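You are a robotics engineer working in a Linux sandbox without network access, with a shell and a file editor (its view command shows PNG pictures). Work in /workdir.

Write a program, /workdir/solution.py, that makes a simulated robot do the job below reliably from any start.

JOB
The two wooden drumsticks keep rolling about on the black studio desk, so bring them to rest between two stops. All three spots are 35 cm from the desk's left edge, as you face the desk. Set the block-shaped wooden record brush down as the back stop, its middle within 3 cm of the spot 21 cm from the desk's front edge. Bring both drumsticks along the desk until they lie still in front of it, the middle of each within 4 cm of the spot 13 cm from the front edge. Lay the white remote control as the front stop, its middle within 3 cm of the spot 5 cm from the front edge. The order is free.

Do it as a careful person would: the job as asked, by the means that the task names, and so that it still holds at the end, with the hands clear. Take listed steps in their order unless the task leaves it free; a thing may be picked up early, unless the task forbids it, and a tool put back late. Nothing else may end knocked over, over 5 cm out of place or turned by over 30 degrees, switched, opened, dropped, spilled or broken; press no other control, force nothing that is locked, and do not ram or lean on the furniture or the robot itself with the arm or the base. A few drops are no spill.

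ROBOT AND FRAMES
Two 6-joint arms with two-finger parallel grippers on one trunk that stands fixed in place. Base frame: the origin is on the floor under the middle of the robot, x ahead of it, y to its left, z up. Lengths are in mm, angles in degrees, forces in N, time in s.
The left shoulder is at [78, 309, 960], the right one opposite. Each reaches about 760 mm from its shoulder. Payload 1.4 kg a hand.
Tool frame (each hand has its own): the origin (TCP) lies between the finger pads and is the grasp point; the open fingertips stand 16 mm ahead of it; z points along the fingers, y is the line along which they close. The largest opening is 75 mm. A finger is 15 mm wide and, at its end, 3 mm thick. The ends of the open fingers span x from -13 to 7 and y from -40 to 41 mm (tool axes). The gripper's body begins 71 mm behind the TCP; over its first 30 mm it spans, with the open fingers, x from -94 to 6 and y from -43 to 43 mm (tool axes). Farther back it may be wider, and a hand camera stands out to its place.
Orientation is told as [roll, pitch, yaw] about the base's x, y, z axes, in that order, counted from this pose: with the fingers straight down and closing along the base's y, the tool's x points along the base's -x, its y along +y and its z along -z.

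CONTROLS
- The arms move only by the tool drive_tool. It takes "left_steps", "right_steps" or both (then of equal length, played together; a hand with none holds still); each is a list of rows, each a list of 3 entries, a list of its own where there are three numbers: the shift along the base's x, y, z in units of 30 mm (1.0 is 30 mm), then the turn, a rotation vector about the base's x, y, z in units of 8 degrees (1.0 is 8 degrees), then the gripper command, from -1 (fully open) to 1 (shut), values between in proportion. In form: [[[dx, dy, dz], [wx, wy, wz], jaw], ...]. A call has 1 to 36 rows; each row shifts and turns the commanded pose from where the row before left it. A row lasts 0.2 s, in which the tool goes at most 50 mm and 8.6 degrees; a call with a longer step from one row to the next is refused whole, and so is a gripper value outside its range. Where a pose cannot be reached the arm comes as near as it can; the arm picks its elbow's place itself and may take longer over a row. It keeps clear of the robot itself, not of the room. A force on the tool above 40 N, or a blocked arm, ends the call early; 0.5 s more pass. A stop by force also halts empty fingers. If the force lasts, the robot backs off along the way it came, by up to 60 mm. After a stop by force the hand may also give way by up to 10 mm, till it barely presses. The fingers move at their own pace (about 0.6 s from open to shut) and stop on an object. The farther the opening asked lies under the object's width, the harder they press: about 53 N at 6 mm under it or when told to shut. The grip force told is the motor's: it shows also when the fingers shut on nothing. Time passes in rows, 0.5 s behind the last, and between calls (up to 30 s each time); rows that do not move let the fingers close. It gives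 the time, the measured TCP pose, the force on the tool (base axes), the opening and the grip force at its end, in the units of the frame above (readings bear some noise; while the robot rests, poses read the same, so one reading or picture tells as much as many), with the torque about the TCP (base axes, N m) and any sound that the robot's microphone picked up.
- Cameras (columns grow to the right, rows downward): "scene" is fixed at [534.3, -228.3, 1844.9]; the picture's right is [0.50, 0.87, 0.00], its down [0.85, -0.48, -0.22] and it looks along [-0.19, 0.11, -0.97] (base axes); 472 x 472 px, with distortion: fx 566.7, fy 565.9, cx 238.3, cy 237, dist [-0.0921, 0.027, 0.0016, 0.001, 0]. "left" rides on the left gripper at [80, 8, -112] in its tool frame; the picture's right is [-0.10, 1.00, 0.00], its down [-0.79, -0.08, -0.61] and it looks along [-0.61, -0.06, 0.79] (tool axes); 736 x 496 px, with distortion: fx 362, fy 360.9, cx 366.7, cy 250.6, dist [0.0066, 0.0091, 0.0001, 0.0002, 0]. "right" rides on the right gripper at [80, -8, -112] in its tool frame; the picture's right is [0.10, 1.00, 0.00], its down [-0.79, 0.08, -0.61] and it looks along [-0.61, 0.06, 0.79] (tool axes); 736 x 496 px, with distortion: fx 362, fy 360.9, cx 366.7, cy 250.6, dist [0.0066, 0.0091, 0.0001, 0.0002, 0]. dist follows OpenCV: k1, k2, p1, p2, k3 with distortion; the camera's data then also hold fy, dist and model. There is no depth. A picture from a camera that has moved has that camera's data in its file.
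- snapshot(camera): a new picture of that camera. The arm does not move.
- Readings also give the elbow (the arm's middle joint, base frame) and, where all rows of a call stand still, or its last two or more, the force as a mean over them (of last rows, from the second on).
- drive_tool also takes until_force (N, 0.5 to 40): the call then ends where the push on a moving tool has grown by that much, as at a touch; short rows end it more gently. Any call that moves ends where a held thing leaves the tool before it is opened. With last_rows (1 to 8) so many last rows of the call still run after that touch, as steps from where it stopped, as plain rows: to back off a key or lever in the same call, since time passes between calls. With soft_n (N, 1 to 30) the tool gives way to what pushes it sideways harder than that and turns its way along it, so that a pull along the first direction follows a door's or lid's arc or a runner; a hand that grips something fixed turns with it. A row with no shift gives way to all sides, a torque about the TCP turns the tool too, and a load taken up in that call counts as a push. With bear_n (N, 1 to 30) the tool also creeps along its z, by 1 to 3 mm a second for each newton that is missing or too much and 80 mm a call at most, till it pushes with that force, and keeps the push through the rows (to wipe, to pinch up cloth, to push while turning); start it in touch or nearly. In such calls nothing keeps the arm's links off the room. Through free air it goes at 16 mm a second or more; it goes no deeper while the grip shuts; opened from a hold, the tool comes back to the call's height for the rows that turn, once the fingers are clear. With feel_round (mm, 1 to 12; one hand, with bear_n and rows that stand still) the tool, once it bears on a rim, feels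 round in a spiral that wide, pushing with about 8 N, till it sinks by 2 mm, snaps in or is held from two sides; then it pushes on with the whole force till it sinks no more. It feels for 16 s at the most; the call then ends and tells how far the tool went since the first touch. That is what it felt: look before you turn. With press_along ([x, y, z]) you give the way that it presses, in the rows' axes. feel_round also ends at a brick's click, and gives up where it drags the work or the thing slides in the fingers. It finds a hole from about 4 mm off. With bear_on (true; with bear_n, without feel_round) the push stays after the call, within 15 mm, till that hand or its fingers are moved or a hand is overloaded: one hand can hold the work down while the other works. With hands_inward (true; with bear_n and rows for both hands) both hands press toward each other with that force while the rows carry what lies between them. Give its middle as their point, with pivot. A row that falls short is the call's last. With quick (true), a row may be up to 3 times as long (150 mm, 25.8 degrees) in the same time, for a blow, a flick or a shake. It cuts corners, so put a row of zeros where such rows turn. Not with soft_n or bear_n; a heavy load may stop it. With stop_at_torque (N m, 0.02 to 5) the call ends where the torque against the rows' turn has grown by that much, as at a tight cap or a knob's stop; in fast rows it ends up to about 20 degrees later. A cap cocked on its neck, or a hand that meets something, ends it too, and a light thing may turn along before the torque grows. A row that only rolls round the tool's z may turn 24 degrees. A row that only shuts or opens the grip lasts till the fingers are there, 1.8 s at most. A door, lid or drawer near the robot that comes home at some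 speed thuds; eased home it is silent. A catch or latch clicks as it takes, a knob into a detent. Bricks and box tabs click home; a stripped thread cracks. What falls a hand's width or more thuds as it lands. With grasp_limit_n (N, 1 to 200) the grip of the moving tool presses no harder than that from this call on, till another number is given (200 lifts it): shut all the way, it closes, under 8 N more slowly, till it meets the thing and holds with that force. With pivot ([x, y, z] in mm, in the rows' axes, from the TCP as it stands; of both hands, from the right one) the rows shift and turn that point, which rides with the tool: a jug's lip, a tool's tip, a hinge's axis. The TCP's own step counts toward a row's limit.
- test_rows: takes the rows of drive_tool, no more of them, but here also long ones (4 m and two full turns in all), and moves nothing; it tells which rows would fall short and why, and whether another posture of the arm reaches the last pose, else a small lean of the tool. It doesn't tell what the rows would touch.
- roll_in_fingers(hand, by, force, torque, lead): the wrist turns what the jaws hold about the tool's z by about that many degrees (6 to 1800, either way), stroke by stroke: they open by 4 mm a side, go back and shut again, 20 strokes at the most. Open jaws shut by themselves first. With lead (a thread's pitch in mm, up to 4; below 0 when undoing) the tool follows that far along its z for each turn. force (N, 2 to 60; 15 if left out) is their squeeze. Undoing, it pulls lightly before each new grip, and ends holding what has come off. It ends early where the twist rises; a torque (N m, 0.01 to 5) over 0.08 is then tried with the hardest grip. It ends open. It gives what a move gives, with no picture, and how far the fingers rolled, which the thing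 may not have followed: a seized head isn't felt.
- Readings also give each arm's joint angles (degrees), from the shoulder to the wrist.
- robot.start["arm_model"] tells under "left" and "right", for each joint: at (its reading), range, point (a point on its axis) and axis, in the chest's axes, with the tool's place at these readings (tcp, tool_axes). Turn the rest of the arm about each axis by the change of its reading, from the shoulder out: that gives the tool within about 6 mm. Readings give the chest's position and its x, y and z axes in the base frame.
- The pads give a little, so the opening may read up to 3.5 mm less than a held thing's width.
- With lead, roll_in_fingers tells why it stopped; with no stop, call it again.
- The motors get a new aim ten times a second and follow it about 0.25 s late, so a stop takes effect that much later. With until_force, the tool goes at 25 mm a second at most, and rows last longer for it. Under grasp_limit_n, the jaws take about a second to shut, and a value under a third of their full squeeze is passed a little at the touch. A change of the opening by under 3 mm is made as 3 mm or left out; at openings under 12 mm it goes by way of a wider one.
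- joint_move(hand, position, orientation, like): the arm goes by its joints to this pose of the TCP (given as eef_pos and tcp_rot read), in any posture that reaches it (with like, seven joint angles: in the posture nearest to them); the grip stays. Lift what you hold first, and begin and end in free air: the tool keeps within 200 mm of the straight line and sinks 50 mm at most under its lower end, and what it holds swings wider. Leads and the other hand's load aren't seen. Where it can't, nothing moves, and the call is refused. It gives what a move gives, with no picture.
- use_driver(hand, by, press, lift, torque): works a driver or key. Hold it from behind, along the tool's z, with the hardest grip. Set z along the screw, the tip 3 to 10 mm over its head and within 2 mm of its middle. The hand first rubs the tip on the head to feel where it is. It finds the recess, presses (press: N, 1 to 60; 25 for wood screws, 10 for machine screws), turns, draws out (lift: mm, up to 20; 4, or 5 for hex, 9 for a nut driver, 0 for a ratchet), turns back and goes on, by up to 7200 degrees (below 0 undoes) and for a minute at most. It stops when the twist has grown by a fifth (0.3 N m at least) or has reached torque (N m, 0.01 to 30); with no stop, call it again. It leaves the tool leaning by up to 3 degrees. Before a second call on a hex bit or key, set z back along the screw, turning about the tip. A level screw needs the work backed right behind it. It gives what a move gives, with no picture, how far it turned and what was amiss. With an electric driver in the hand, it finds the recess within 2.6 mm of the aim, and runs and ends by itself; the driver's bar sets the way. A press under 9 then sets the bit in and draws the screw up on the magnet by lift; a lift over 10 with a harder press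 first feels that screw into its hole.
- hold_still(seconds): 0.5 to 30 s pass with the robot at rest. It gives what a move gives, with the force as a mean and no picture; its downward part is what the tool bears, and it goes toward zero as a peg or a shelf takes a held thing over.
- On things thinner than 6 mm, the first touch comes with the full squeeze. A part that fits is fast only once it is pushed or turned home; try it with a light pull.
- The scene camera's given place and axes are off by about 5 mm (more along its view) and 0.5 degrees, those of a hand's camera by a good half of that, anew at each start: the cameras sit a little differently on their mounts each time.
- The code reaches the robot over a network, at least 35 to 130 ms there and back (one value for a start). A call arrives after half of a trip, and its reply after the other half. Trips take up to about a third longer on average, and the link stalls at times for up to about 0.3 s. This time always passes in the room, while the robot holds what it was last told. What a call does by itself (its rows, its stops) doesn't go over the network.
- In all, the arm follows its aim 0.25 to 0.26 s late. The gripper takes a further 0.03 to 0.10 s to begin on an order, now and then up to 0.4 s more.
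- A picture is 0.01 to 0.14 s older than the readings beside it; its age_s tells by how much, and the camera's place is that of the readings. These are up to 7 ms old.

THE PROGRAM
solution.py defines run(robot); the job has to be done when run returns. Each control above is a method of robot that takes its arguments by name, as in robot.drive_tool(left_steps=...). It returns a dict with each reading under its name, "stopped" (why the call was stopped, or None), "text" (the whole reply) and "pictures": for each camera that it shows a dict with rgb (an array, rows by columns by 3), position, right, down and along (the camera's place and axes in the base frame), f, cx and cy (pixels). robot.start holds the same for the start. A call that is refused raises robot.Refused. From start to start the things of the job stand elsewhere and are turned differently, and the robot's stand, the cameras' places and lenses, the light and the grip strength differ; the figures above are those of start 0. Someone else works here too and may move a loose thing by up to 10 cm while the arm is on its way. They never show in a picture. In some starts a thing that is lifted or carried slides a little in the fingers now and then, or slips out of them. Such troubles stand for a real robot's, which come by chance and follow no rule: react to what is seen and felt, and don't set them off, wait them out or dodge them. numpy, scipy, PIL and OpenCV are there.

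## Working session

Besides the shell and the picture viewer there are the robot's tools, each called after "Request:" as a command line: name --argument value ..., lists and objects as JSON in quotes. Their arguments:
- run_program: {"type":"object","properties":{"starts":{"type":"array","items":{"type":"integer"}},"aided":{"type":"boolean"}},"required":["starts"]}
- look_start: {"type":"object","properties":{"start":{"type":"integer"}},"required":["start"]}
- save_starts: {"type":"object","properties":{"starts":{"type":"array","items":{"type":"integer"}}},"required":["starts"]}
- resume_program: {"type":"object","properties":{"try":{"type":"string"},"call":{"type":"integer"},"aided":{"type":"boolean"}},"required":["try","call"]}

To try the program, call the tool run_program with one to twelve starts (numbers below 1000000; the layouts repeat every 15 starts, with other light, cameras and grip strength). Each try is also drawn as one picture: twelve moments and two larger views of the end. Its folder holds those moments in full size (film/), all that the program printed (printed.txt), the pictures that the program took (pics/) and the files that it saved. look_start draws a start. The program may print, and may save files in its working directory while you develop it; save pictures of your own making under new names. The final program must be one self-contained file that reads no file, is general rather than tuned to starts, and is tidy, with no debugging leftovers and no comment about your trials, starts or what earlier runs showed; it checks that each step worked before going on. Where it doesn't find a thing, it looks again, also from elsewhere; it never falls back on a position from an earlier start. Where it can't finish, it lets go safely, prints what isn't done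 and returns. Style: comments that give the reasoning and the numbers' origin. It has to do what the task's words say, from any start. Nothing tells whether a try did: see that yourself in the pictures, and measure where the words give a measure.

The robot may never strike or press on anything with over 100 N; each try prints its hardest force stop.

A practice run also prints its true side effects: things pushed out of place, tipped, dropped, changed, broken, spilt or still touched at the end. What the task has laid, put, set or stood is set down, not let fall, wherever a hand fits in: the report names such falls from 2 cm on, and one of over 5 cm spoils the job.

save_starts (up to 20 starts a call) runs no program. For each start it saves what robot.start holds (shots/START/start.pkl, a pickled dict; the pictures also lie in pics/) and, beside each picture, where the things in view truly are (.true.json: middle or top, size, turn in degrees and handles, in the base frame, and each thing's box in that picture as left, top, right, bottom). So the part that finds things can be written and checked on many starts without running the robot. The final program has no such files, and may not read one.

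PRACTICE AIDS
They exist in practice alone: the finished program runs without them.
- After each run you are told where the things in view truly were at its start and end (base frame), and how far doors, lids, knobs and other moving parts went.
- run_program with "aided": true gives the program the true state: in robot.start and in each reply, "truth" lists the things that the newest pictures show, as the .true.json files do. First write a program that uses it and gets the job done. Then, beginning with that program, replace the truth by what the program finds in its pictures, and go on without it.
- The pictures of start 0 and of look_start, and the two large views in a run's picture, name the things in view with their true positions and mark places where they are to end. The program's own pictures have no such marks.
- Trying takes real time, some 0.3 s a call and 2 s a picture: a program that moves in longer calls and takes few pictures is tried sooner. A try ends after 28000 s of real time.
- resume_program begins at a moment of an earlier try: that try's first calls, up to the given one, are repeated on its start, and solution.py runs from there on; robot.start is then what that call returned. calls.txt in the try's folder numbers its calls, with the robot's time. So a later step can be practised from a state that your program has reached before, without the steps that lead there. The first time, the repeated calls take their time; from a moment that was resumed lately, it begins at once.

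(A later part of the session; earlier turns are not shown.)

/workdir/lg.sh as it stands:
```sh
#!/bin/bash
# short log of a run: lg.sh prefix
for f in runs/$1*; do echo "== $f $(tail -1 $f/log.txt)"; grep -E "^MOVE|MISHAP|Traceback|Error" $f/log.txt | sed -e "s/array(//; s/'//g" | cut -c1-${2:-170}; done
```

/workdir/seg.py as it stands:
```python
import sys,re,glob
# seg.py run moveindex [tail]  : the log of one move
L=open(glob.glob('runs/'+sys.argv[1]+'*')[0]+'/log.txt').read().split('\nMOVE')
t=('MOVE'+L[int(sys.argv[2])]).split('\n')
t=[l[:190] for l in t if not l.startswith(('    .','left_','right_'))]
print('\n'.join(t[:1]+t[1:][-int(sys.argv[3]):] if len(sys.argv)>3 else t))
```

```bash
cd /workdir; ./lg.sh 012 110; python3 seg.py 012_start156 1; python3 seg.py 012_start155 1; python3 seg.py 012_start156 2 | tail -24
```

```text
== runs/012_start155 END calls 189 pics 48 real 222
MOVE (record brush, [ -1.,   0., -24.,   0., -14.]), [(551.6,-4.0,90.6), (552.2,-52.5,90.2)], 0.0, None)
MOVE (record brush, [ -1.,   0., -20., -10., -14.]), [(553.2,-3.9,91.1), (552.2,-52.5,90.2)], 0.0, None)
MOVE (record brush, [ -1.,   0., -32., -10., -14.]), [(553.1,-4.1,91.1), (552.2,-52.5,90.2)], 0.0, None)
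MOVE (record brush, [ -1.,   0., -20., -20., -14.]), [(552.6,-3.8,90.4), (552.2,-52.5,90.2)], 0.0, None)
MOVE (record brush, [   1., -180.,  -32.,    0.,  -14.]), [(557.5,61.7,90.4), (552.2,-52.5,90.2)], 0.0, None)
MOVE (drumstick, [ -1.,   0., -20.,   0.,   0.]), [(423.2,-288.5,89.8), (423.2,-288.5,89.8), (489.8,-288.3,90.
MOVE (drumstick, [ -1.,   0., -16.,   0.,   0.]), [(378.3,-288.5,89.8), (378.0,-188.5,89.8), (455.6,-188.3,90.
MOVE (remote control, [   1., -180.,  -20.,    0.,    0.]), [(376.0,112.8,110.1), (392.2,-53.0,90.2)], 0.0, No
MOVE None
== runs/012_start156 END calls 140 pics 40 real 184
MOVE (record brush, [ -1.,   0., -32.,   0., -14.]), [(539.5,69.6,90.5), (555.7,-55.8,90.4)], 0.0, None)
MOVE (drumstick, [ -1.,   0., -20.,   0.,   0.]), [(437.5,-226.6,82.0), (437.5,-226.6,82.0), (493.9,-226.2,90.
MOVE (drumstick, [ -1.,   0., -16.,   0.,   0.]), [(381.8,-295.5,89.8), (381.0,-195.5,89.8), (459.7,-194.9,90.
MOVE (remote control, [   1., -180.,  -20.,    0.,    0.]), [(381.6,147.8,110.0), (395.7,-57.0,90.4)], 0.0, No
MOVE (remote control, [-1.,  0., -4.,  0.,  0.]), [(393.9,-70.6,90.5), (395.7,-57.0,90.4)], 0.0, None)
MOVE None
== runs/012_start157 END calls 186 pics 47 real 218
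MOVE (record brush, [ -1.,   0., -28.,   0., -14.]), [(553.5,33.4,90.1), (557.1,-96.6,90.4)], 0.0, None)
MOVE (record brush, [ -1.,   0., -28., -10., -14.]), [(554.4,32.8,88.7), (557.1,-96.6,90.4)], 0.0, None)
MOVE (record brush, [ -1.,   0., -24., -20., -14.]), [(555.8,32.6,89.7), (557.1,-96.6,90.4)], 0.0, None)
MOVE (drumstick, [ -1.,   0., -16.,   0.,   0.]), [(463.2,-315.4,87.9), (463.2,-315.4,87.9), (495.4,-315.2,90.
MOVE (drumstick, [ -1.,   0., -12.,   0.,   0.]), [(379.0,-285.4,91.2), (379.0,-285.4,91.2), (461.2,-284.9,90.
MOVE (remote control, [   1., -180.,  -24.,    0.,    0.]), [(383.8,168.2,109.8), (397.1,-97.6,90.4)], 0.0, No
MOVE (remote control, [-1.,  0.,  0.,  0.,  0.]), [(390.2,-111.6,89.9), (397.1,-97.6,90.4)], 0.0, None)
MOVE None
MOVE ('record brush', array([ -1.,   0., -32.,   0., -14.]), ['(539.5,69.6,90.5)', '(555.7,-55.8,90.4)'], 0.0, None)
  #13 t30 r [530.6  32.1 865.5] lag [ 4.5 -1.9  6.5] [-0.1 -0.6 -0.6] w 58.9 F [-9 -6 -1]
  #14 snap6 right velv[541, 71, 795]90 drum[440, -222, 787]82 drum[385, -293, 787]90 remo[384, 149, 787]20
  CLOSE (-4.5,0.0,0.5)
  #15 t32 r [529.2  40.6 846.3] lag [ 3.7 -2.7  8.8] [-0.2 -0.5 -0.7] w 58.9 F [-2 -1  1]
  #16 snap7 right velv[541, 71, 795]90 drum[440, -222, 787]82 drum[385, -293, 787]90 remo[384, 149, 787]20
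  CLOSE (1.2,-0.4,-0.1)
  #17 t34 r [534.4  64.3 805.7] lag [-0.6 -2.5  5.4] [-0.2  0.2 -0.1] w 58.9 F [-7 -6  1]
  #18 t35 r [539.5  66.6 809.1] lag [ 1.  -0.   6.2] [ 0.3 -0.2  0.3] w 58.9 F [-2 -2  1]
  #19 t36 r [541.4  67.9 803.1] lag [ 2.9  1.3 12.3] [ 0.6 -0.6  0.1] w 58.9 F [1 2 1]
  #20 t37 r [540.1  67.1 802.9] lag [1.6 0.5 3. ] [ 0.3 -0.1  0.2] w 58.9 F [-9 -6  0]
  touch -1.1
  #21 t39 r [539.5  66.1 803. ] lag [ 1.  -0.5  3.1] [-0.2  0.  -0. ] w 34.7 F [-10  -8   0]
  #22 t40 r [538.1  65.4 808.8] lag [-0.9 -2.4 -5. ] [-0.6  0.7  0.1] w 34.6 F [-4 -3 -2]
  #23 t40 r [541.2  67.7 819.4] lag [ 0.7 -1.7 -0.9] [-0.2  0.3  0.3] w 34.6 F [-4 -4 -1]
  #24 snap8 scene velv[541, 72, 814]91/t14 drum[440, -222, 787]82 drum[385, -293, 787]90 remo[384, 149, 787]20
  WATCH (539.5,69.6,90.5) -> (539.5,69.6,90.5)
  #25 t44 r [544.7   3.8 807.2] lag [ -2.7  -2.5 -10.6] [-1.1  1.1 -0.3] w 34.6 F [12  7 -3]
  #26 t44 r [546.1   4.6 813. ] lag [ -4.   -2.3 -12.6] [-1.2  1.2 -0.6] w 34.6 F [-2 -1 -3]
  #27 t45 r [548.8   6.1 819.4] lag [-2.6 -0.8 -8.9] [-1.2  0.7 -0.1] w 34.6 F [-2 -1 -2]
  #28 snap9 scene velv[547, 12, 815]91/t14 drum[440, -222, 787]82 drum[385, -293, 787]90 remo[384, 149, 787]20
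  WATCH (547.6,6.9,90.4) -> (547.6,6.9,90.4)
  #29 t48 r [555.2 -58.5 815.4] lag [ -3.6  -1.3 -10.4] [-1.1  1.1 -0.1] w 34.6 F [ 9  3 -2]
  #30 snap10 scene velv[554, -53, 811]91/t13 drum[440, -222, 787]82 drum[385, -293, 787]90 remo[384, 149, 787]20
  WATCH (555.7,-55.8,90.4) -> (555.7,-55.8,90.4)
  #31 t50 r [557.7 -57.6 815. ] lag [-2.  -0.8 -3.3] [-0.8  0.5 -0.1] w 34.6 F [ 2  2 -1]
  #32 t51 r [557.8 -57.8 812.3] lag [-0.7 -0.6 -0.3] [-0.8  0.2 -0.2] w 34.6 F [6 2 0]
  #33 t52 r [556.3 -58.5 809.2] lag [-1.  -1.1 -0.3] [-0.8  0.4 -0.1] w 34.6 F [1 1 1]
  #34 t53 r [558.7 -58.  801.9] lag [ 1.4 -0.6  5.7] [-0.5 -0.4 -0.2] w 34.6 F [3 2 1]
  #35 t54 r [558.5 -57.9 802.2] lag [ 1.2 -0.5 -3. ] [-0.5 -0.4 -0.2] w 34.6 F [ 0  0 -1]
  touch -0.7
  #36 t55 r [557.7 -58.1 801.8] lag [ 0.4 -0.7 -3.4] [-0.5 -0.1 -0.2] w 58.7 F [-2  0 -2]
  #37 t57 r [548.2 -98.6 863.9] lag [ 2.2  1.4 -5.1] [-0.4  0.3 -0.4] w 58.7 F [ 4  0 -1]
  #38 t62 r [ 166.1 -399.1  999.6] lag [ 1.1  0.9 -0.4] [ 0.3 -0.3 -0.2] w 58.7 F [-1  2 -1]
  #39 snap11 scene velv[561, -52, 795]91 drum[440, -222, 787]82 drum[385, -293, 787]90 remo[384, 149, 787]20
SURVEY (348.1,292.6,0.4) reco(559.2,-54.2,90.9) drum(437.5,-226.6,82.0) drum(381.9,-295.5,89.8) remo(381.6,148.0,110.0)
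MOVE ('record brush', array([ -1.,   0., -24.,   0., -14.]), ['(551.6,-4.0,90.6)', '(552.2,-52.5,90.2)'], 0.0, None)
  #13 t32 r [536.4 -34.  861.3] lag [-1.8 -4.6  2.1] [ 0.2 -0.3 -0.8] w 59.1 F [-11  -6  -1]
  #14 snap6 right velv[558, -7, 795]90 drum[430, -293, 787]90 drum[385, -293, 787]90 remo[381, 110, 787]20
  CLOSE (-21.5,-2.1,0.2)
  #15 t34 r [541.7 -31.7 846.2] lag [-4.2 -3.2  4.1] [-0.2 -0.2 -0.4] w 59.1 F [-6 -3  0]
  #16 snap7 right velv[558, -7, 795]90 drum[430, -293, 787]90 drum[385, -293, 787]90 remo[381, 110, 787]20
  CLOSE (-7.4,-2.2,0.1)
  #17 t35 r [546.8 -30.2 843.1] lag [-3.6 -0.2  3. ] [-0.2 -0.2 -0. ] w 59.1 F [-9 -3  0]
  #18 t37 r [556.6 -20.7 809.7] lag [-1.8 -3.9  3.5] [-0.4  0.4  0.3] w 59.1 F [-9 -4  1]
  #19 t38 r [561.3 -17.7 803.9] lag [ 2.9 -0.9 10.2] [ 0.2 -0.6  0.3] w 59.1 F [ 1 -1  1]
  #20 t39 r [558.1 -19.1 803.4] lag [-0.3 -2.3 -0. ] [-0.3  0.2  0.3] w 59.1 F [-3 -2 -1]
  touch -0.8
  #21 t41 r [558.3 -17.9 803.3] lag [-0.1 -1.1 -0.1] [-0.2  0.1 -0.1] w 39.3 F [-2  0  1]
  #22 t42 r [558.4 -18.  803.4] lag [-0.  -1.2 -0. ] [-0.2  0.  -0.2] w 39.3 F [-1 -1 -1]
  #23 t43 r [558.4 -18.  803.4] lag [-0.  -1.2 -0. ] [-0.2  0.  -0.2] w 53.1 F [ 0 -1 -1]
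  #24 t45 r [555.1 -20.9 853. ] lag [ -3.3  -2.9 -12. ] [-0.7  1.1 -0.1] w 53.1 F [-1 -1 -2]
  #25 t50 r [ 163.6 -399.1  997.6] lag [-1.4  0.9 -2.4] [ 0.2 -0.2  0. ] w 53.1 F [-1  3 -3]
  #26 snap8 scene velv[560, -7, 795]91 drum[430, -293, 787]90 drum[385, -293, 787]90 remo[381, 110, 787]20
SURVEY (346.2,296.9,0.2) reco(553.2,-3.9,91.1) drum(423.3,-288.5,89.8) drum(378.4,-288.5,89.8) remo(375.9,113.1,110.1)
  #45 t72 r [ 439.3 -227.7  795.2] lag [ 3.6 -1.9  8.8] [ 0.  -0.5  0.1] w 38.6 F [ 3 -1  5]
  #46 t73 r [ 439.3 -227.7  795.6] lag [ 3.6 -1.9  1.4] [ 0.  -0.5  0.1] w 38.6 F [1 0 0]
  touch -1.8
  #47 t75 r [ 439.  -227.7  795.5] lag [ 3.3 -1.9  1.3] [ 0.  -0.5  0.1] w 13.3 F [1 0 0]
  #48 snap14 scene velv[561, -52, 795]91 drum[439, -221, 787]82/t2 drum[385, -293, 787]90 remo[384, 149, 787]20
  WATCH (438.2,-227.6,82.1) -> (438.2,-227.6,82.1)
  #49 t79 r [ 490.3 -227.9  797. ] lag [-1.2 -3.5  2.8] [-1.  -0.2 -0.2] w 13.3 F [-7  0  0]
  #50 t80 r [ 494.4 -226.7  797.5] lag [-0.7 -3.6  3.3] [-0.9 -0.2 -0.2] w 13.3 F [-6 -1  1]
  #51 snap15 scene velv[561, -52, 795]91 drum[494, -220, 789]90/t3 drum[385, -293, 787]90 remo[384, 149, 787]20
  WATCH (493.6,-226.6,90.4) -> (493.6,-226.6,90.4)
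  #52 t85 r [ 493.8 -144.5  796.7] lag [-1.  -6.7  2.5] [-0.9  0.1  0.1] w 13.3 F [-5 -3  1]
  #53 snap16 scene velv[561, -52, 795]91 drum[493, -139, 788]91/t4 drum[385, -293, 787]90 remo[384, 149, 787]20
  WATCH (493.0,-144.4,90.8) -> (493.0,-144.4,90.8)
  #54 t89 r [495.1 -53.6 797.3] lag [ 0.6 -3.9  3.1] [-0.5 -0.4  0.2] w 13.3 F [-7 -2  1]
  #55 snap17 scene velv[561, -52, 795]91 drum[495, -47, 789]91/t5 drum[385, -293, 787]90 remo[384, 149, 787]20
  WATCH (494.3,-53.5,90.5) -> (494.3,-53.5,90.5)
  #56 t92 r [495.4 -53.1 795.5] lag [ 0.9 -3.4 10. ] [-0.5 -0.3  0.1] w 13.3 F [-6 -4  3]
  #57 t93 r [494.9 -53.5 796.5] lag [ 0.4 -3.8  1.1] [-0.6 -0.2  0.2] w 13.3 F [-5 -3  0]
  touch 0.9
  #58 t95 r [495.1 -54.1 796.3] lag [ 0.6 -4.4  0.9] [-0.6 -0.2  0.1] w 38.4 F [0 0 0]
  #59 t97 r [496.1 -78.3 852.8] lag [-2.4 -1.1 -9.6] [-1.   0.6 -0.1] w 38.4 F [ 0  0 -2]
  #60 t101 r [ 166.8 -400.   996.7] lag [ 1.8  0.  -3.3] [ 0.4 -0.4  0.1] w 38.4 F [ 0  3 -4]
  #61 snap18 scene velv[561, -52, 795]91 drum[495, -47, 787]91/t9 drum[385, -293, 787]90 remo[384, 149, 787]20
SURVEY (348.1,292.6,0.4) reco(559.2,-53.7,91.0) drum(492.4,-49.7,90.6) drum(381.8,-295.5,89.8) remo(381.7,147.8,110.0)
```

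```bash
cd /workdir && python3 seg.py 012_start155 4; python3 seg.py 012_start155 5 | head -30
```

```text
MOVE ('record brush', array([ -1.,   0., -20., -20., -14.]), ['(552.6,-3.8,90.4)', '(552.2,-52.5,90.2)'], 0.0, None)
  #59 t109 r [535.5 -48.3 862.6] lag [-3.7 -3.8  3.4] [-0.3 -0.2 -0.6] w 59.4 F [-10  -7  -1]
  #60 snap15 right velv[564, 48, 795]90 drum[430, -293, 787]90 drum[385, -293, 787]90 remo[381, 110, 787]20
  CLOSE (30.9,-6.0,-0.4)
  #61 t111 r [550.6 -23.1 846.6] lag [-1.6 -3.6  5.9] [ 0.1 -0.2 -0.1] w 59.4 F [-9 -5  0]
  #62 t112 r [550.7 -22.9 846.4] lag [ 0.2 -3.2  7.6] [ 0.1 -0.3  0.3] w 59.4 F [3 1 2]
  #63 t113 r [548.9 -23.7 842.2] lag [-0.1 -3.8  5. ] [0.1 0.1 0.2] w 59.4 F [2 0 1]
  #64 snap16 right velv[565, 60, 795]90 drum[430, -293, 787]90 drum[385, -293, 787]90 remo[381, 110, 787]20
  CLOSE (32.2,-3.8,-0.1)
  #65 t114 r [551.  -22.4 844.7] lag [-1.3 -2.9  5.5] [ 0.  -0.1 -0. ] w 59.4 F [-8 -5 -1]
  #66 t116 r [558.7 -12.2 808.3] lag [-3.6 -5.   4.6] [-0.2  0.5 -0.1] w 59.4 F [-6 -4  0]
  #67 t116 r [561.9  -9.8 809.4] lag [-2.2 -4.3  5. ] [ 0.1  0.1 -0.1] w 59.4 F [-6 -4  0]
  #68 t118 r [564.4  -8.1 801.3] lag [ 0.3 -2.6  9.2] [ 0.1 -0.3 -0.1] w 59.4 F [ 0 -2  2]
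  #69 t119 r [564.2  -8.2 801.5] lag [ 0.1 -2.7  2.2] [ 0.  -0.3 -0.2] w 59.4 F [-5 -3 -1]
  touch -2.7
  #70 t121 r [563.1  -7.2 801.9] lag [-1.  -1.7  2.6] [-0.1 -0.1 -0. ] w 38.9 F [-12  -8   0]
  #71 t122 r [563.1  -7.2 802.2] lag [-1.  -1.7  2.9] [-0.2 -0.2 -0. ] w 38.9 F [-3 -2  0]
  #72 t123 r [562.6  -7.1 801.8] lag [-1.5 -1.6  2.5] [-0.1 -0.1 -0. ] w 52.8 F [-2 -2  0]
  #73 t125 r [556.6 -11.1 849.1] lag [ -6.   -4.  -15.9] [-1.1  1.6  0. ] w 52.8 F [ 1  0 -3]
  #74 t130 r [ 162.7 -398.8 1000.1] lag [-2.3  1.2  0.1] [ 0.4  0.1 -0. ] w 52.8 F [ 0  3 -2]
  #75 snap17 scene velv[564, 60, 795]90 drum[430, -293, 787]90 drum[385, -293, 787]90 remo[381, 110, 787]20
SURVEY (346.2,296.9,0.2) reco(557.5,61.7,90.4) drum(423.2,-288.5,89.8) drum(378.4,-288.5,89.8) remo(375.9,112.8,110.1)
MOVE ('record brush', array([   1., -180.,  -32.,    0.,  -14.]), ['(557.5,61.7,90.4)', '(552.2,-52.5,90.2)'], 0.0, None)
  #76 t136 l [546.8 101.3 863.2] lag [3.3 4.3 4.2] [ 0.1 -0.4  0.5] w 59.1 F [-10   4   0]
  #77 snap18 left velv[564, 60, 795]90 drum[430, -293, 787]90 drum[385, -293, 787]90 remo[381, 110, 787]20
  CLOSE (-14.6,-5.1,1.7)
  #78 t138 l [549.   77.1 844. ] lag [0.6 1.6 4.2] [-0.3  0.3 -0.3] w 59.1 F [-7  4 -2]
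  #79 t139 l [551.6  77.3 844.1] lag [ 1.  -0.3  4.2] [-0.2 -0.2 -0.3] w 59.1 F [-3  1  1]
  #80 snap19 left velv[564, 60, 795]90 drum[430, -293, 787]90 drum[385, -293, 787]90 remo[381, 110, 787]20
  CLOSE (-11.7,1.1,0.9)
  #81 t140 l [552.3  78.4 844.2] lag [ 3.1 -1.5  4.4] [-0.3  0.  -0.7] w 59.1 F [2 0 2]
  #82 t142 l [557.6  59.4 808.3] lag [0.6 0.3 3.7] [-0.   0.2 -0.3] w 59.1 F [-5  2  1]
  #83 t143 l [562.8  57.5 810.3] lag [ 3.8 -0.1  5.1] [-0.3 -0.4  0.1] w 59.1 F [-12   4   1]
  #84 t144 l [562.6  57.2 810.3] lag [ 5.5 -0.4  6. ] [-0.3 -0.5  0.1] w 59.1 F [ 4 -1  0]
  #85 t144 l [562.1  57.3 809. ] lag [ 6.7 -0.6  5.6] [-0.3 -0.5  0.3] w 59.1 F [ 3 -1  3]
  #86 t146 l [562.2  57.1 807.8] lag [ 6.8 -0.8 16.4] [-0.4 -0.5  0.2] w 59.1 F [ 4 -1  7]
  #87 t147 l [562.   57.4 809.1] lag [ 6.6 -0.5  3.9] [-0.4 -0.5  0.2] w 59.1 F [2 0 1]
  touch 5.1
  #88 t149 l [560.2  58.1 807.5] lag [4.8 0.2 2.3] [-0.3 -0.2  0.2] w 38.3 F [-6  3  0]
  #89 t151 l [557.2  56.  815.4] lag [ 0.5  1.8 -5.4] [0.2 0.9 0.2] w 38.3 F [ 1  0 -1]
  #90 t152 l [561.4  54.3 824.4] lag [ 1.2  1.4 -2.6] [-0.   0.5  0.1] w 38.3 F [-11   4   0]
  #91 snap20 scene velv[566, 56, 812]90 drum[430, -293, 787]90 drum[385, -293, 787]90 remo[381, 110, 787]20
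  WATCH (557.5,61.7,90.4) -> (557.5,61.7,90.4)
  #92 t155 l [559.7  -3.7 827.8] lag [2.  0.4 2.1] [-0.4 -0.1  0. ] w 38.3 F [-6  4 -1]
  #93 snap21 scene velv[566, 0, 814]89 drum[430, -293, 787]90 drum[385, -293, 787]90 remo[381, 110, 787]20
  WATCH (554.8,4.6,90.3) -> (554.8,4.6,90.3)
  #94 t158 l [555.3 -60.  823.8] lag [1.1 0.2 2.8] [-0.4 -0.1  0.1] w 38.3 F [-10   7  -1]
  #95 snap22 scene velv[562, -55, 810]89 drum[430, -293, 787]90 drum[385, -293, 787]90 remo[381, 110, 787]20
  WATCH (552.2,-52.5,90.2) -> (552.2,-52.5,90.2)
  #96 t160 l [555.  -59.6 813. ] lag [-0.1  0.4  1.7] [-0.   0.5 -0. ] w 38.3 F [-10   7   0]
  #97 t162 l [560.  -62.3 807.4] lag [ 4.9 -2.3  7. ] [-0.6 -0.5  0.1] w 34.6 F [-12   9   0]
  #98 t163 l [559.7 -62.6 808.4] lag [ 4.6 -2.6 -0.3] [-0.5 -0.4  0. ] w 34.6 F [-1  1 -1]
```

View /workdir/runs/012_start155/film.png

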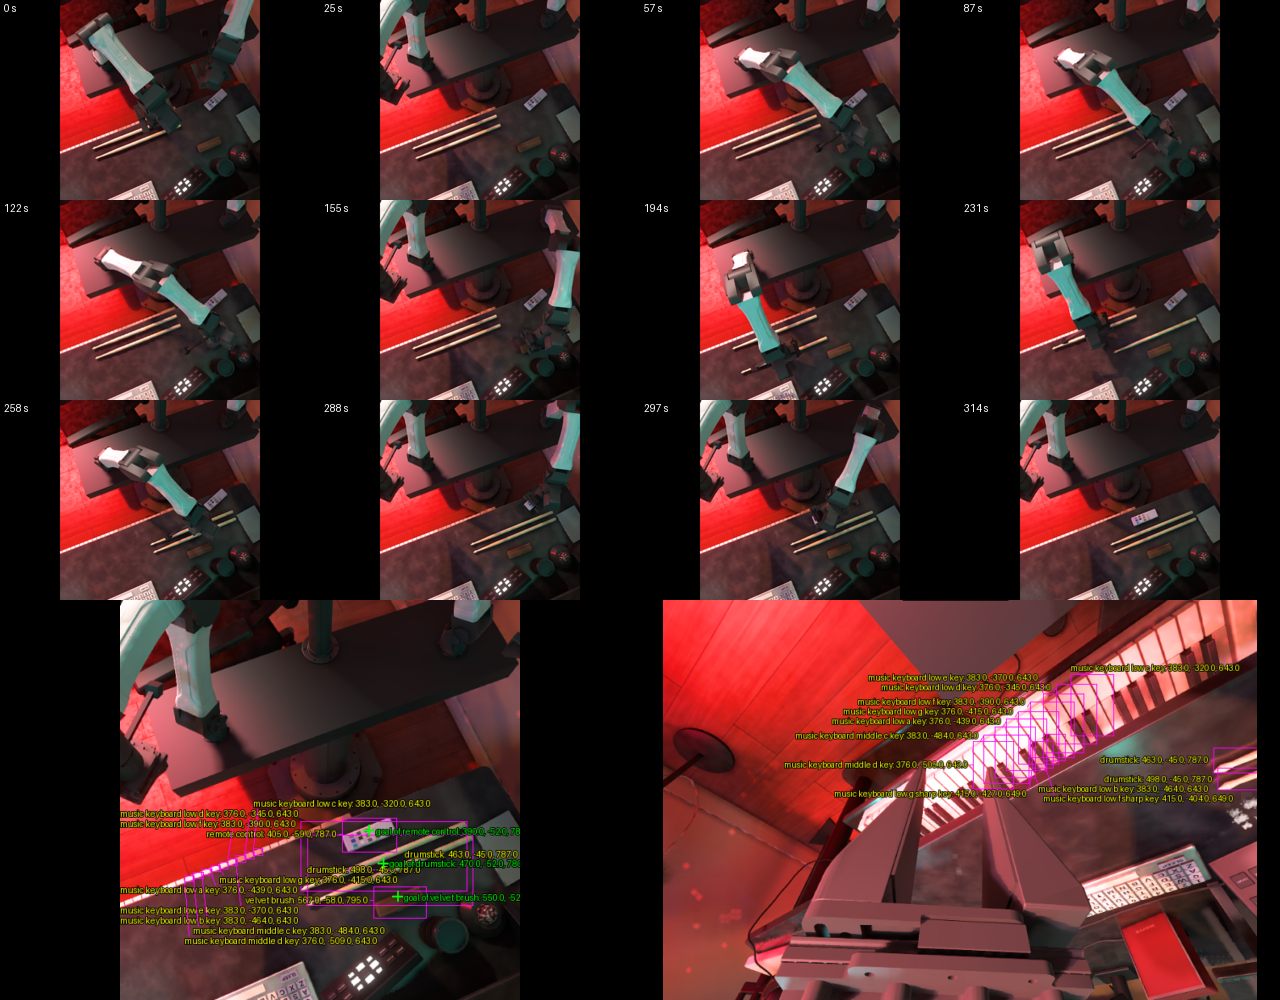

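```bash
cd /workdir && ls && cat build.sh && cat p1_head.py
```

```text
build.sh
data.py
dbg.py
exp2.py
exp_close.py
kin.py
lg.sh
m.png
m1.png
m_left.png
m_ortho.png
m_right.png
m_scene.png
mont.py
p1_head.py
p2_see.py
p3_plan.py
p4_act.py
pics
runs
seg.py
shots
sol_dev.py
solution.py
start0
summ.py
t2.py
t3.py
t4.py
t5.py
t_close.py
t_lag.py
t_mc.py
t_plan.py
t_scene.py
vh.py
vis.py
#!/bin/bash
cd /workdir
cat p1_head.py p2_see.py p3_plan.py p4_act.py dbg.py > sol_dev.py
if [ "$1" = dbg ]; then cp sol_dev.py solution.py
else cat p1_head.py p2_see.py p3_plan.py p4_act.py | grep -v 'DBG\.append' > solution.py; fi
python3 -c "import ast;ast.parse(open('solution.py').read())"
"""Bring two drumsticks to rest between a record brush and a remote control.

The program goes round one loop: with both arms drawn back it measures the desk and the four
things in the scene camera, moves one thing that is not at its spot, and looks again.  A thing
that slipped, or that someone has moved, is thus simply found at a new place.

A pose on the desk is (x, y, direction of the long side in radians), in the base frame.
"""
from collections import defaultdict
from contextlib import suppress
from typing import NamedTuple

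import cv2
import numpy as np
from scipy.spatial.transform import Rotation

DESK_Z = 780.0           # height of the desk's top; each grasp feels for it as well
FROM_LEFT = 350.0        # all three spots, from the task
EDGE_LEAN = 0.11         # the desk's left edge runs outward by this much per mm of depth
STICK_SPACING = 34.0     # leaves 20 mm between the sticks, for a finger to open in
MARGIN = 8.0             # the least gap that is planned between two things
FINGER_ROOM = 12.0       # how far an open finger stands off a thing where nothing is beside it
HOVER = 55.0             # fingertips over the desk on arrival: the brush's height and the arm's sag
CARRY = 14.0             # a block is carried no higher than it takes to clear the desk
MOST_MOVES = 20          # four are needed, and a few more where things block each other
GRIP_FORCE = 22.0        # many times the weight of any of the things
LEFT, RIGHT = 1, -1


class Kind(NamedTuple):
    """A thing's own measures and the task's measures for it, in mm."""
    name: str
    length: float
    width: float
    height: float
    from_front: float
    tolerance: float


BRUSH = Kind("record brush", 110, 35, 30, 210, 30)
STICK = Kind("drumstick", 405, 14, 14, 130, 40)
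REMOTE = Kind("remote control", 120, 40, 14, 50, 30)


# ---------------------------------------------------------------- geometry on the desk

def axes(angle):
    """Unit vectors along a direction and to its left."""
    c, s = np.cos(angle), np.sin(angle)
    return np.stack([c, s], -1), np.stack([-s, c], -1)


def half_turn(angle):
    """The shortest turn that does the same to a thing whose ends count alike."""
    return (angle + np.pi / 2) % np.pi - np.pi / 2


def placed(poses, points):
    """Points given in a thing's own axes, for each of its poses."""
    poses = np.asarray(poses)[..., None, :]
    along, across = axes(poses[..., 2])
    return poses[..., :2] + points[:, :1] * along + points[:, 1:] * across


def relative(pose, points):
    """Points in a thing's own axes."""
    return (points - pose[:2]) @ np.stack(axes(pose[2]), -1)


def grid(*ranges):
    """All combinations of the given values, one to a row."""
    return np.stack(np.meshgrid(*ranges, indexing="ij"), -1).reshape(-1, len(ranges))


def spread(half, step):
    """Values from -half to half."""
    return np.linspace(-half, half, int(round(2 * half / step)) + 1)


class Thing(NamedTuple):
    kind: Kind
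    pose: np.ndarray

    def outline(self):
        """Points about 5 mm apart round the thing, in its own axes."""
        length, width = self.kind.length / 2, self.kind.width / 2
        return np.concatenate([grid(spread(length, 5), [-width, width]),
                               grid([-length, length], spread(width, 5))])

    def distance(self, points):
        """How far points lie outside the thing; below zero inside it."""
        beyond = np.abs(relative(self.pose, points)) - [self.kind.length / 2, self.kind.width / 2]
        return np.linalg.norm(np.maximum(beyond, 0), axis=-1) + np.minimum(beyond.max(-1), 0)


class Desk(NamedTuple):
    """The desk's own frame: depth from its front edge, and distance from its left edge."""
    corner: np.ndarray   # a pose whose direction points to the back

    def measure(self, points):
        """Points as (from the front edge, from the left edge)."""
        return relative(self.corner, points) * [1, -1]

    def pose(self, from_front, from_left):
        """The pose of a thing that lies there, parallel to the front edge."""
        middle = placed(self.corner, np.array([[from_front, -from_left]]))[0]
        return np.array([*middle, self.corner[2] + np.pi / 2])
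```

```bash
cd /workdir && cat p2_see.py
```

```text
# ---------------------------------------------------------------- seeing

# Weights of the logarithms of red, green and blue.  Their sums are above zero because both
# things are also lighter than the desk.
YELLOW = np.float32([0.55, 0.8, -1])
BLUE = np.float32([0.1, -0.8, 1])


def project(picture, points):
    """Pixels of base-frame points, by OpenCV's lens model; far outside for points not in view."""
    rays = points - np.asarray(picture["position"])
    depth = np.maximum(rays @ picture["along"], 1.0)
    x, y = rays @ picture["right"] / depth, rays @ picture["down"] / depth
    k1, k2, p1, p2, k3 = picture["dist"]
    r2 = np.minimum(x * x + y * y, 2.0)     # beyond any picture's corner the model is void
    radial = 1 + r2 * (k1 + r2 * (k2 + r2 * k3))
    u = x * radial + 2 * p1 * x * y + p2 * (r2 + 2 * x * x)
    v = y * radial + p1 * (r2 + 2 * y * y) + 2 * p2 * x * y
    return np.stack([picture["f"] * u + picture["cx"], picture["fy"] * v + picture["cy"]], -1)


class TopView:
    """A picture redrawn on a level plane at 1 mm a pixel.

    It holds the logarithms of the colours, so that differences in it depend neither on the
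    exposure nor on the colour cast.  What the camera does not see is NaN.
    """

    def __init__(self, picture, height, low=(200, -760), high=(700, 460)):
        self.low = np.floor(low)
        self.eye = np.asarray(picture["position"]) - [0, 0, DESK_Z + height]
        xs, ys = np.arange(self.low[0], high[0]), np.arange(self.low[1], high[1])
        self.points = grid(xs, ys).reshape(len(xs), len(ys), 2)
        level = np.full((len(xs), len(ys), 1), DESK_Z + height)
        pixels = project(picture, np.concatenate([self.points, level], -1)).astype(np.float32)
        # The 10 grey levels keep the grain of near-black pixels from counting as colour.
        colours = np.log(cv2.GaussianBlur(picture["rgb"].astype(np.float32), (0, 0), 0.6) + 10)
        if "hidden" in picture:
            colours[picture["hidden"]] = np.nan
        self.colours = cv2.remap(colours, pixels, None, cv2.INTER_LINEAR,
                                 borderValue=(np.nan,) * 3)

    def at(self, image, points):
        """The values of an image of this view at points on the plane."""
        index = np.rint(points - self.low).astype(int)
        rows, columns = index[..., 0], index[..., 1]
        inside = (rows >= 0) & (rows < image.shape[0]) & (columns >= 0) & (columns < image.shape[1])
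        values = image[np.where(inside, rows, 0), np.where(inside, columns, 0)]
        values[~inside] = np.nan
        return values


def blur(image, sigma):
    return cv2.GaussianBlur(image, (0, 0), sigma)


def mean_seen(values, axis, least=1):
    """The mean of the values that were seen; NaN where there are too few."""
    count = np.isfinite(values).sum(axis)
    return np.where(count >= least, np.nansum(values, axis) / np.maximum(count, 1), np.nan)


def peak(candidates, scores, width):
    """The middle of the best-scoring candidates, which is finer than their grid."""
    weights = np.exp((scores - scores.max()) / width)
    return weights @ candidates / weights.sum()


def find_front_edge(picture):
    """The front edge as a pose that points to the back, or None.

    It is the longest line with an even, dark top behind it and another colour before it.  The
    step counts only up to a small limit at each point, since the drumsticks and the piano keys
    under the desk make stronger lines, but shorter ones.
    """
    view = TopView(picture, 0)
    colours = cv2.GaussianBlur(view.colours, (0, 0), sigmaX=3.0, sigmaY=0.8)
    ys = np.arange(-740, 240, 7.0)
    top = np.nanmedian(view.at(colours[..., 1], grid(np.arange(400, 600, 10.0), ys)))

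    def scores(lines):
        before, behind, farther = (view.at(colours, placed(lines, grid([depth], ys)))
                                   for depth in (-3, 3, 10))
        step = np.clip(np.linalg.norm(before - behind, axis=-1) / 0.2 - 0.4, 0, 1)
        even = np.clip(1.5 - np.linalg.norm(farther - behind, axis=-1) / 0.2, 0, 1)
        dark = behind[..., 1] < top + 0.7
        return np.nansum(step * (1 + even * dark) / 2, 1) * 7     # mm of edge

    lines = grid(np.arange(230, 500, 2.0), [0], np.radians(spread(12, 0.3)))
    support = scores(lines)
    DBG.append(("front", support.max()))
    if support.max() < 200:
        return None
    lines = lines[support.argmax()] + grid(spread(4, 0.5), [0], np.radians(spread(0.6, 0.1)))
    return peak(lines, scores(lines), 15)


def find_desk(picture, front):
    """The desk's frame, from where the grey top gives way to the red floor on the left, or None."""
    view = TopView(picture, 0)
    redness = blur(view.colours[..., 0] - view.colours[..., 1], 1.5)
    # Behind the rounded corner and before the notebook, whose own side lies close to the edge.
    depths = np.arange(20, 120, 3.0)
    edge = np.stack([depths, (depths - STICK.from_front) * EDGE_LEAN], -1)
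    corners = np.array([[*point, front[2]]
                        for point in placed(front, grid([0], np.arange(60, 430.0)))])

    def band(offsets):
        return mean_seen(np.stack([view.at(redness, placed(corners, edge + [0, offset]))
                                   for offset in offsets]), 0)

    # The step has to show close to the line and farther off, which rules out spots of light.
    steps = np.minimum(band([2, 4, 6]) - band([-2, -4, -6]),
                       band([6, 12, 18]) - band([-8, -16, -24, -32]))
    scores = np.nan_to_num(mean_seen(np.clip(steps, -0.5, 0.5), 1, least=12))
    if scores.max() < 0.08:
        return None
    near = np.abs(np.arange(len(scores)) - scores.argmax()) < 8
    return Desk(peak(corners[near], scores[near], 0.02))


def rim_values(view, image, kind, poses, offsets, width=1.0):
    """An image's values along a block's four sides, for each pose: [poses, 4 sides, 8 points].

    There is one such array for each offset, which is in mm outward from the (ends, long sides).
    """
    sides = [grid(spread(0.8, 0.23), [sign]) for sign in (1, -1)]
    ends = [grid([sign], spread(0.55, 0.157)) for sign in (1, -1)]
    rim = np.concatenate(sides + ends)
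    outward = np.trunc(rim)
    values = []
    for offset in offsets:
        points = placed(poses, rim * [kind.length / 2, width * kind.width / 2] + outward * offset)
        if offset[0] > 0:
            # A side that faces the camera shows below the top, shifted towards the camera's foot.
            to_eye = view.eye[:2] - points
            normals = placed(poses * [0, 0, 1], outward)
            faces_eye = np.sum(to_eye * normals, -1, keepdims=True) > 0
            points = points + faces_eye * to_eye * 0.65 * kind.height / (view.eye[2] + kind.height)
        values.append(view.at(image, points.reshape(len(poses), 4, 8, 2)))
    return values


def turned_about(pose, along, across, degrees):
    """Poses around a pose: all combinations of these shifts in its own axes and these turns."""
    changes = grid(along, across, np.radians(degrees))
    return np.column_stack([placed(pose, changes[:, :2]), pose[2] + changes[:, 2]])


def find_block(picture, kind, desk, known):
    """The pose of the brush or the remote, anywhere but on the known things, or None.

    Its outline is laid over the picture, and all its sides have to show a step in the colour
    that sets it apart: yellow for the wood, and blue for the white plastic, which is bluer than
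    the notebook and the drumsticks.
    """
    view = TopView(picture, kind.height - 2)
    colour = view.colours @ (YELLOW if kind is BRUSH else BLUE)
    if kind is BRUSH:
        colour[(desk.measure(view.points) < 0).any(-1)] = np.nan   # the floor is brown too

    def scores(poses, image, margins):
        inner, outer = rim_values(view, image, kind, poses, np.outer([-1, 1], margins))
        sides = mean_seen(np.clip(inner - outer, -0.5, 0.5), 2, least=3)
        # A side out of sight counts as half as plain as the others; two are too many.
        sides = np.where(np.isnan(sides), mean_seen(sides, 1, least=3)[:, None] / 2, sides)
        return np.nan_to_num((sides.mean(1) + sides.min(1)) / 2, nan=-1)

    rough, fine = blur(colour, 2.5), blur(colour, 1.2)
    poses = turned_about(desk.corner, np.arange(0, 290, 7), -np.arange(20, 800, 7), np.arange(0, 180, 10))
    for thing in known:
        poses = poses[thing.distance(poses[:, :2]) > 12]
    found = np.concatenate([scores(part, rough, [7, 7]) for part in np.array_split(poses, 20)])
    poses = turned_about(poses[found.argmax()], spread(10, 1), spread(10, 1), spread(10, 1))
    found = scores(poses, fine, [6, 4])
    DBG.append((kind.name, found.max()))
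    return peak(poses, found, 0.012) if found.max() > 0.24 else None


def find_block_closely(picture, kind, near):
    """The pose of the brush or the remote near a given pose, in a hand's picture, or None.

    From there the lamps glare on the desk and on the wood, so colour alone does not do: an edge
    also has to be sharp, with an even colour along its inside.  The width is left free, since
    a few mm of error in the hand's height change it by a tenth.
    """
    view = TopView(picture, kind.height - 4, near[:2] - 170, near[:2] + 170)

    def tint(colours):
        return colours @ YELLOW if kind is BRUSH else colours.min(-1)

    def change(a, b):
        return np.linalg.norm(a - b, axis=-1)

    def scores(poses, image, margins, width):
        inner, outer, beyond = rim_values(view, image, kind, poses, np.outer([-1, 1, 3], margins), width)
        beyond = np.where(np.isnan(beyond), outer, beyond)
        usual = mean_seen(inner, (1, 2))[:, None, None]
        step = change(inner, outer) + tint(inner) - tint(outer)
        slope = change(outer, beyond) + np.abs(tint(outer) - tint(beyond))
        edge = np.clip((step - slope) / 2 - 0.3 * change(inner, usual), -0.3, 0.4)
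        sides = mean_seen(edge, 2, least=3)
        ends = np.nan_to_num(mean_seen(sides[:, 2:], 1))
        return np.nan_to_num((sides[:, :2].mean(1) + sides[:, :2].min(1) + ends) / 3, nan=-1)

    rough, fine = blur(view.colours, 1.2), blur(view.colours, 0.7)
    poses = turned_about(near, spread(48, 8), spread(57, 3), spread(12, 3))
    found = np.max([scores(poses, rough, [8, 3.5], width) for width in (0.85, 1.02)], 0)
    poses = turned_about(poses[found.argmax()], spread(16, 2), spread(4, 1), spread(4, 1))
    found = np.max([scores(poses, fine, [7, 2], width) for width in (0.82, 0.91, 1, 1.09)], 0)
    DBG.append((kind.name, found.max()))
    return peak(poses, found, 0.01) if found.max() > (0.12 if kind is BRUSH else 0.2) else None


def find_sticks(picture, desk, near=None, known=()):
    """The drumsticks in view but for known things, the plainest first, each as (pose, play).

    Play is how far along its length the stick may lie from that pose, either way: nothing
    where both its ends are seen.  With a pose given, only the desk around it is searched.
    """
    bounds = () if near is None else (near[:2] - 130, near[:2] + 130)
    view = TopView(picture, STICK.height / 2, *bounds)
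    # The pale wood is bright in both red and green; the floor and the lamps' glare in only one.
    pale = view.colours[..., :2].min(-1)
    unseen = np.isnan(pale)
    if unseen.all():
        return []
    pale = np.where(unseen, np.nanmedian(pale), pale)

    def morph(image, operation, size):
        disc = cv2.getStructuringElement(cv2.MORPH_ELLIPSE, (size, size))
        return cv2.morphologyEx(image, operation, disc)

    # Keep what is bright and narrower than 33 mm: that takes two sticks side by side, but
    # neither the remote nor, with its letters filled in, the keyboard.
    bright = pale - morph(morph(pale, cv2.MORPH_CLOSE, 9), cv2.MORPH_OPEN, 33)
    bright = np.clip((bright - 0.4) / 0.4, 0, 1)
    bright[desk.measure(view.points)[..., 0] < -4] = 0
    solid = morph(bright, cv2.MORPH_OPEN, 5)[::2, ::2]     # without the glint on the desk's edge
    points, weights = view.points[::2, ::2][solid > 0], solid[solid > 0]
    bright[unseen] = np.nan
    for thing in known:
        weights = weights * (thing.distance(points) > 5)

    sticks = []
    while len(sticks) < 3 and weights.sum() > 100:
        # Hough transform: the band of a stick's width that holds most of the points.
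        angles = np.radians(spread(90, 0.5)) if near is None else near[2] + np.radians(spread(20, 0.5))
        bins = np.rint(axes(angles)[1] @ points.T).astype(int) + 1200
        votes = np.array([np.bincount(row, weights, 2400) for row in bins])
        votes = cv2.GaussianBlur(votes, (0, 1), 4)
        row, column = np.unravel_index(votes.argmax(), votes.shape)
        line = np.array([*(axes(angles[row])[1] * (column - 1200)), angles[row]])

        # The stretch of a stick's length that covers most of what is bright along that line.
        places = np.arange(-1200, 1200.0)
        profile = view.at(bright, placed(line, grid(places, [-2, 0, 2]))).reshape(-1, 3)
        profile = np.fmax.reduce(profile, 1)
        cover = np.convolve(np.nan_to_num(profile, nan=0.1), np.ones(int(STICK.length)), "same")
        fits = places[cover > cover.max() - 2]
        pose = np.array([*placed(line, np.array([[(fits[0] + fits[-1]) / 2, 0]]))[0], line[2]])

        offsets = relative(pose, points)
        own = (np.abs(offsets) < [STICK.length / 2 + 10, STICK.width / 2 + 2]).all(1)
        seen = weights[own].sum() * 4 / STICK.width          # 4 mm^2 to a point
        DBG.append(("stick", seen))
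        if seen < 60:
            break
        slope, shift = np.polyfit(*offsets[own].T, 1, w=np.sqrt(weights[own]))
        pose = pose + [*(axes(pose[2])[1] * shift), np.arctan(slope)]
        if near is not None or seen > 150:      # a row of keys comes to 100 mm
            sticks.append((pose, (fits[-1] - fits[0]) / 2))
        points, weights = points[~own], weights[~own]
    return sticks
```

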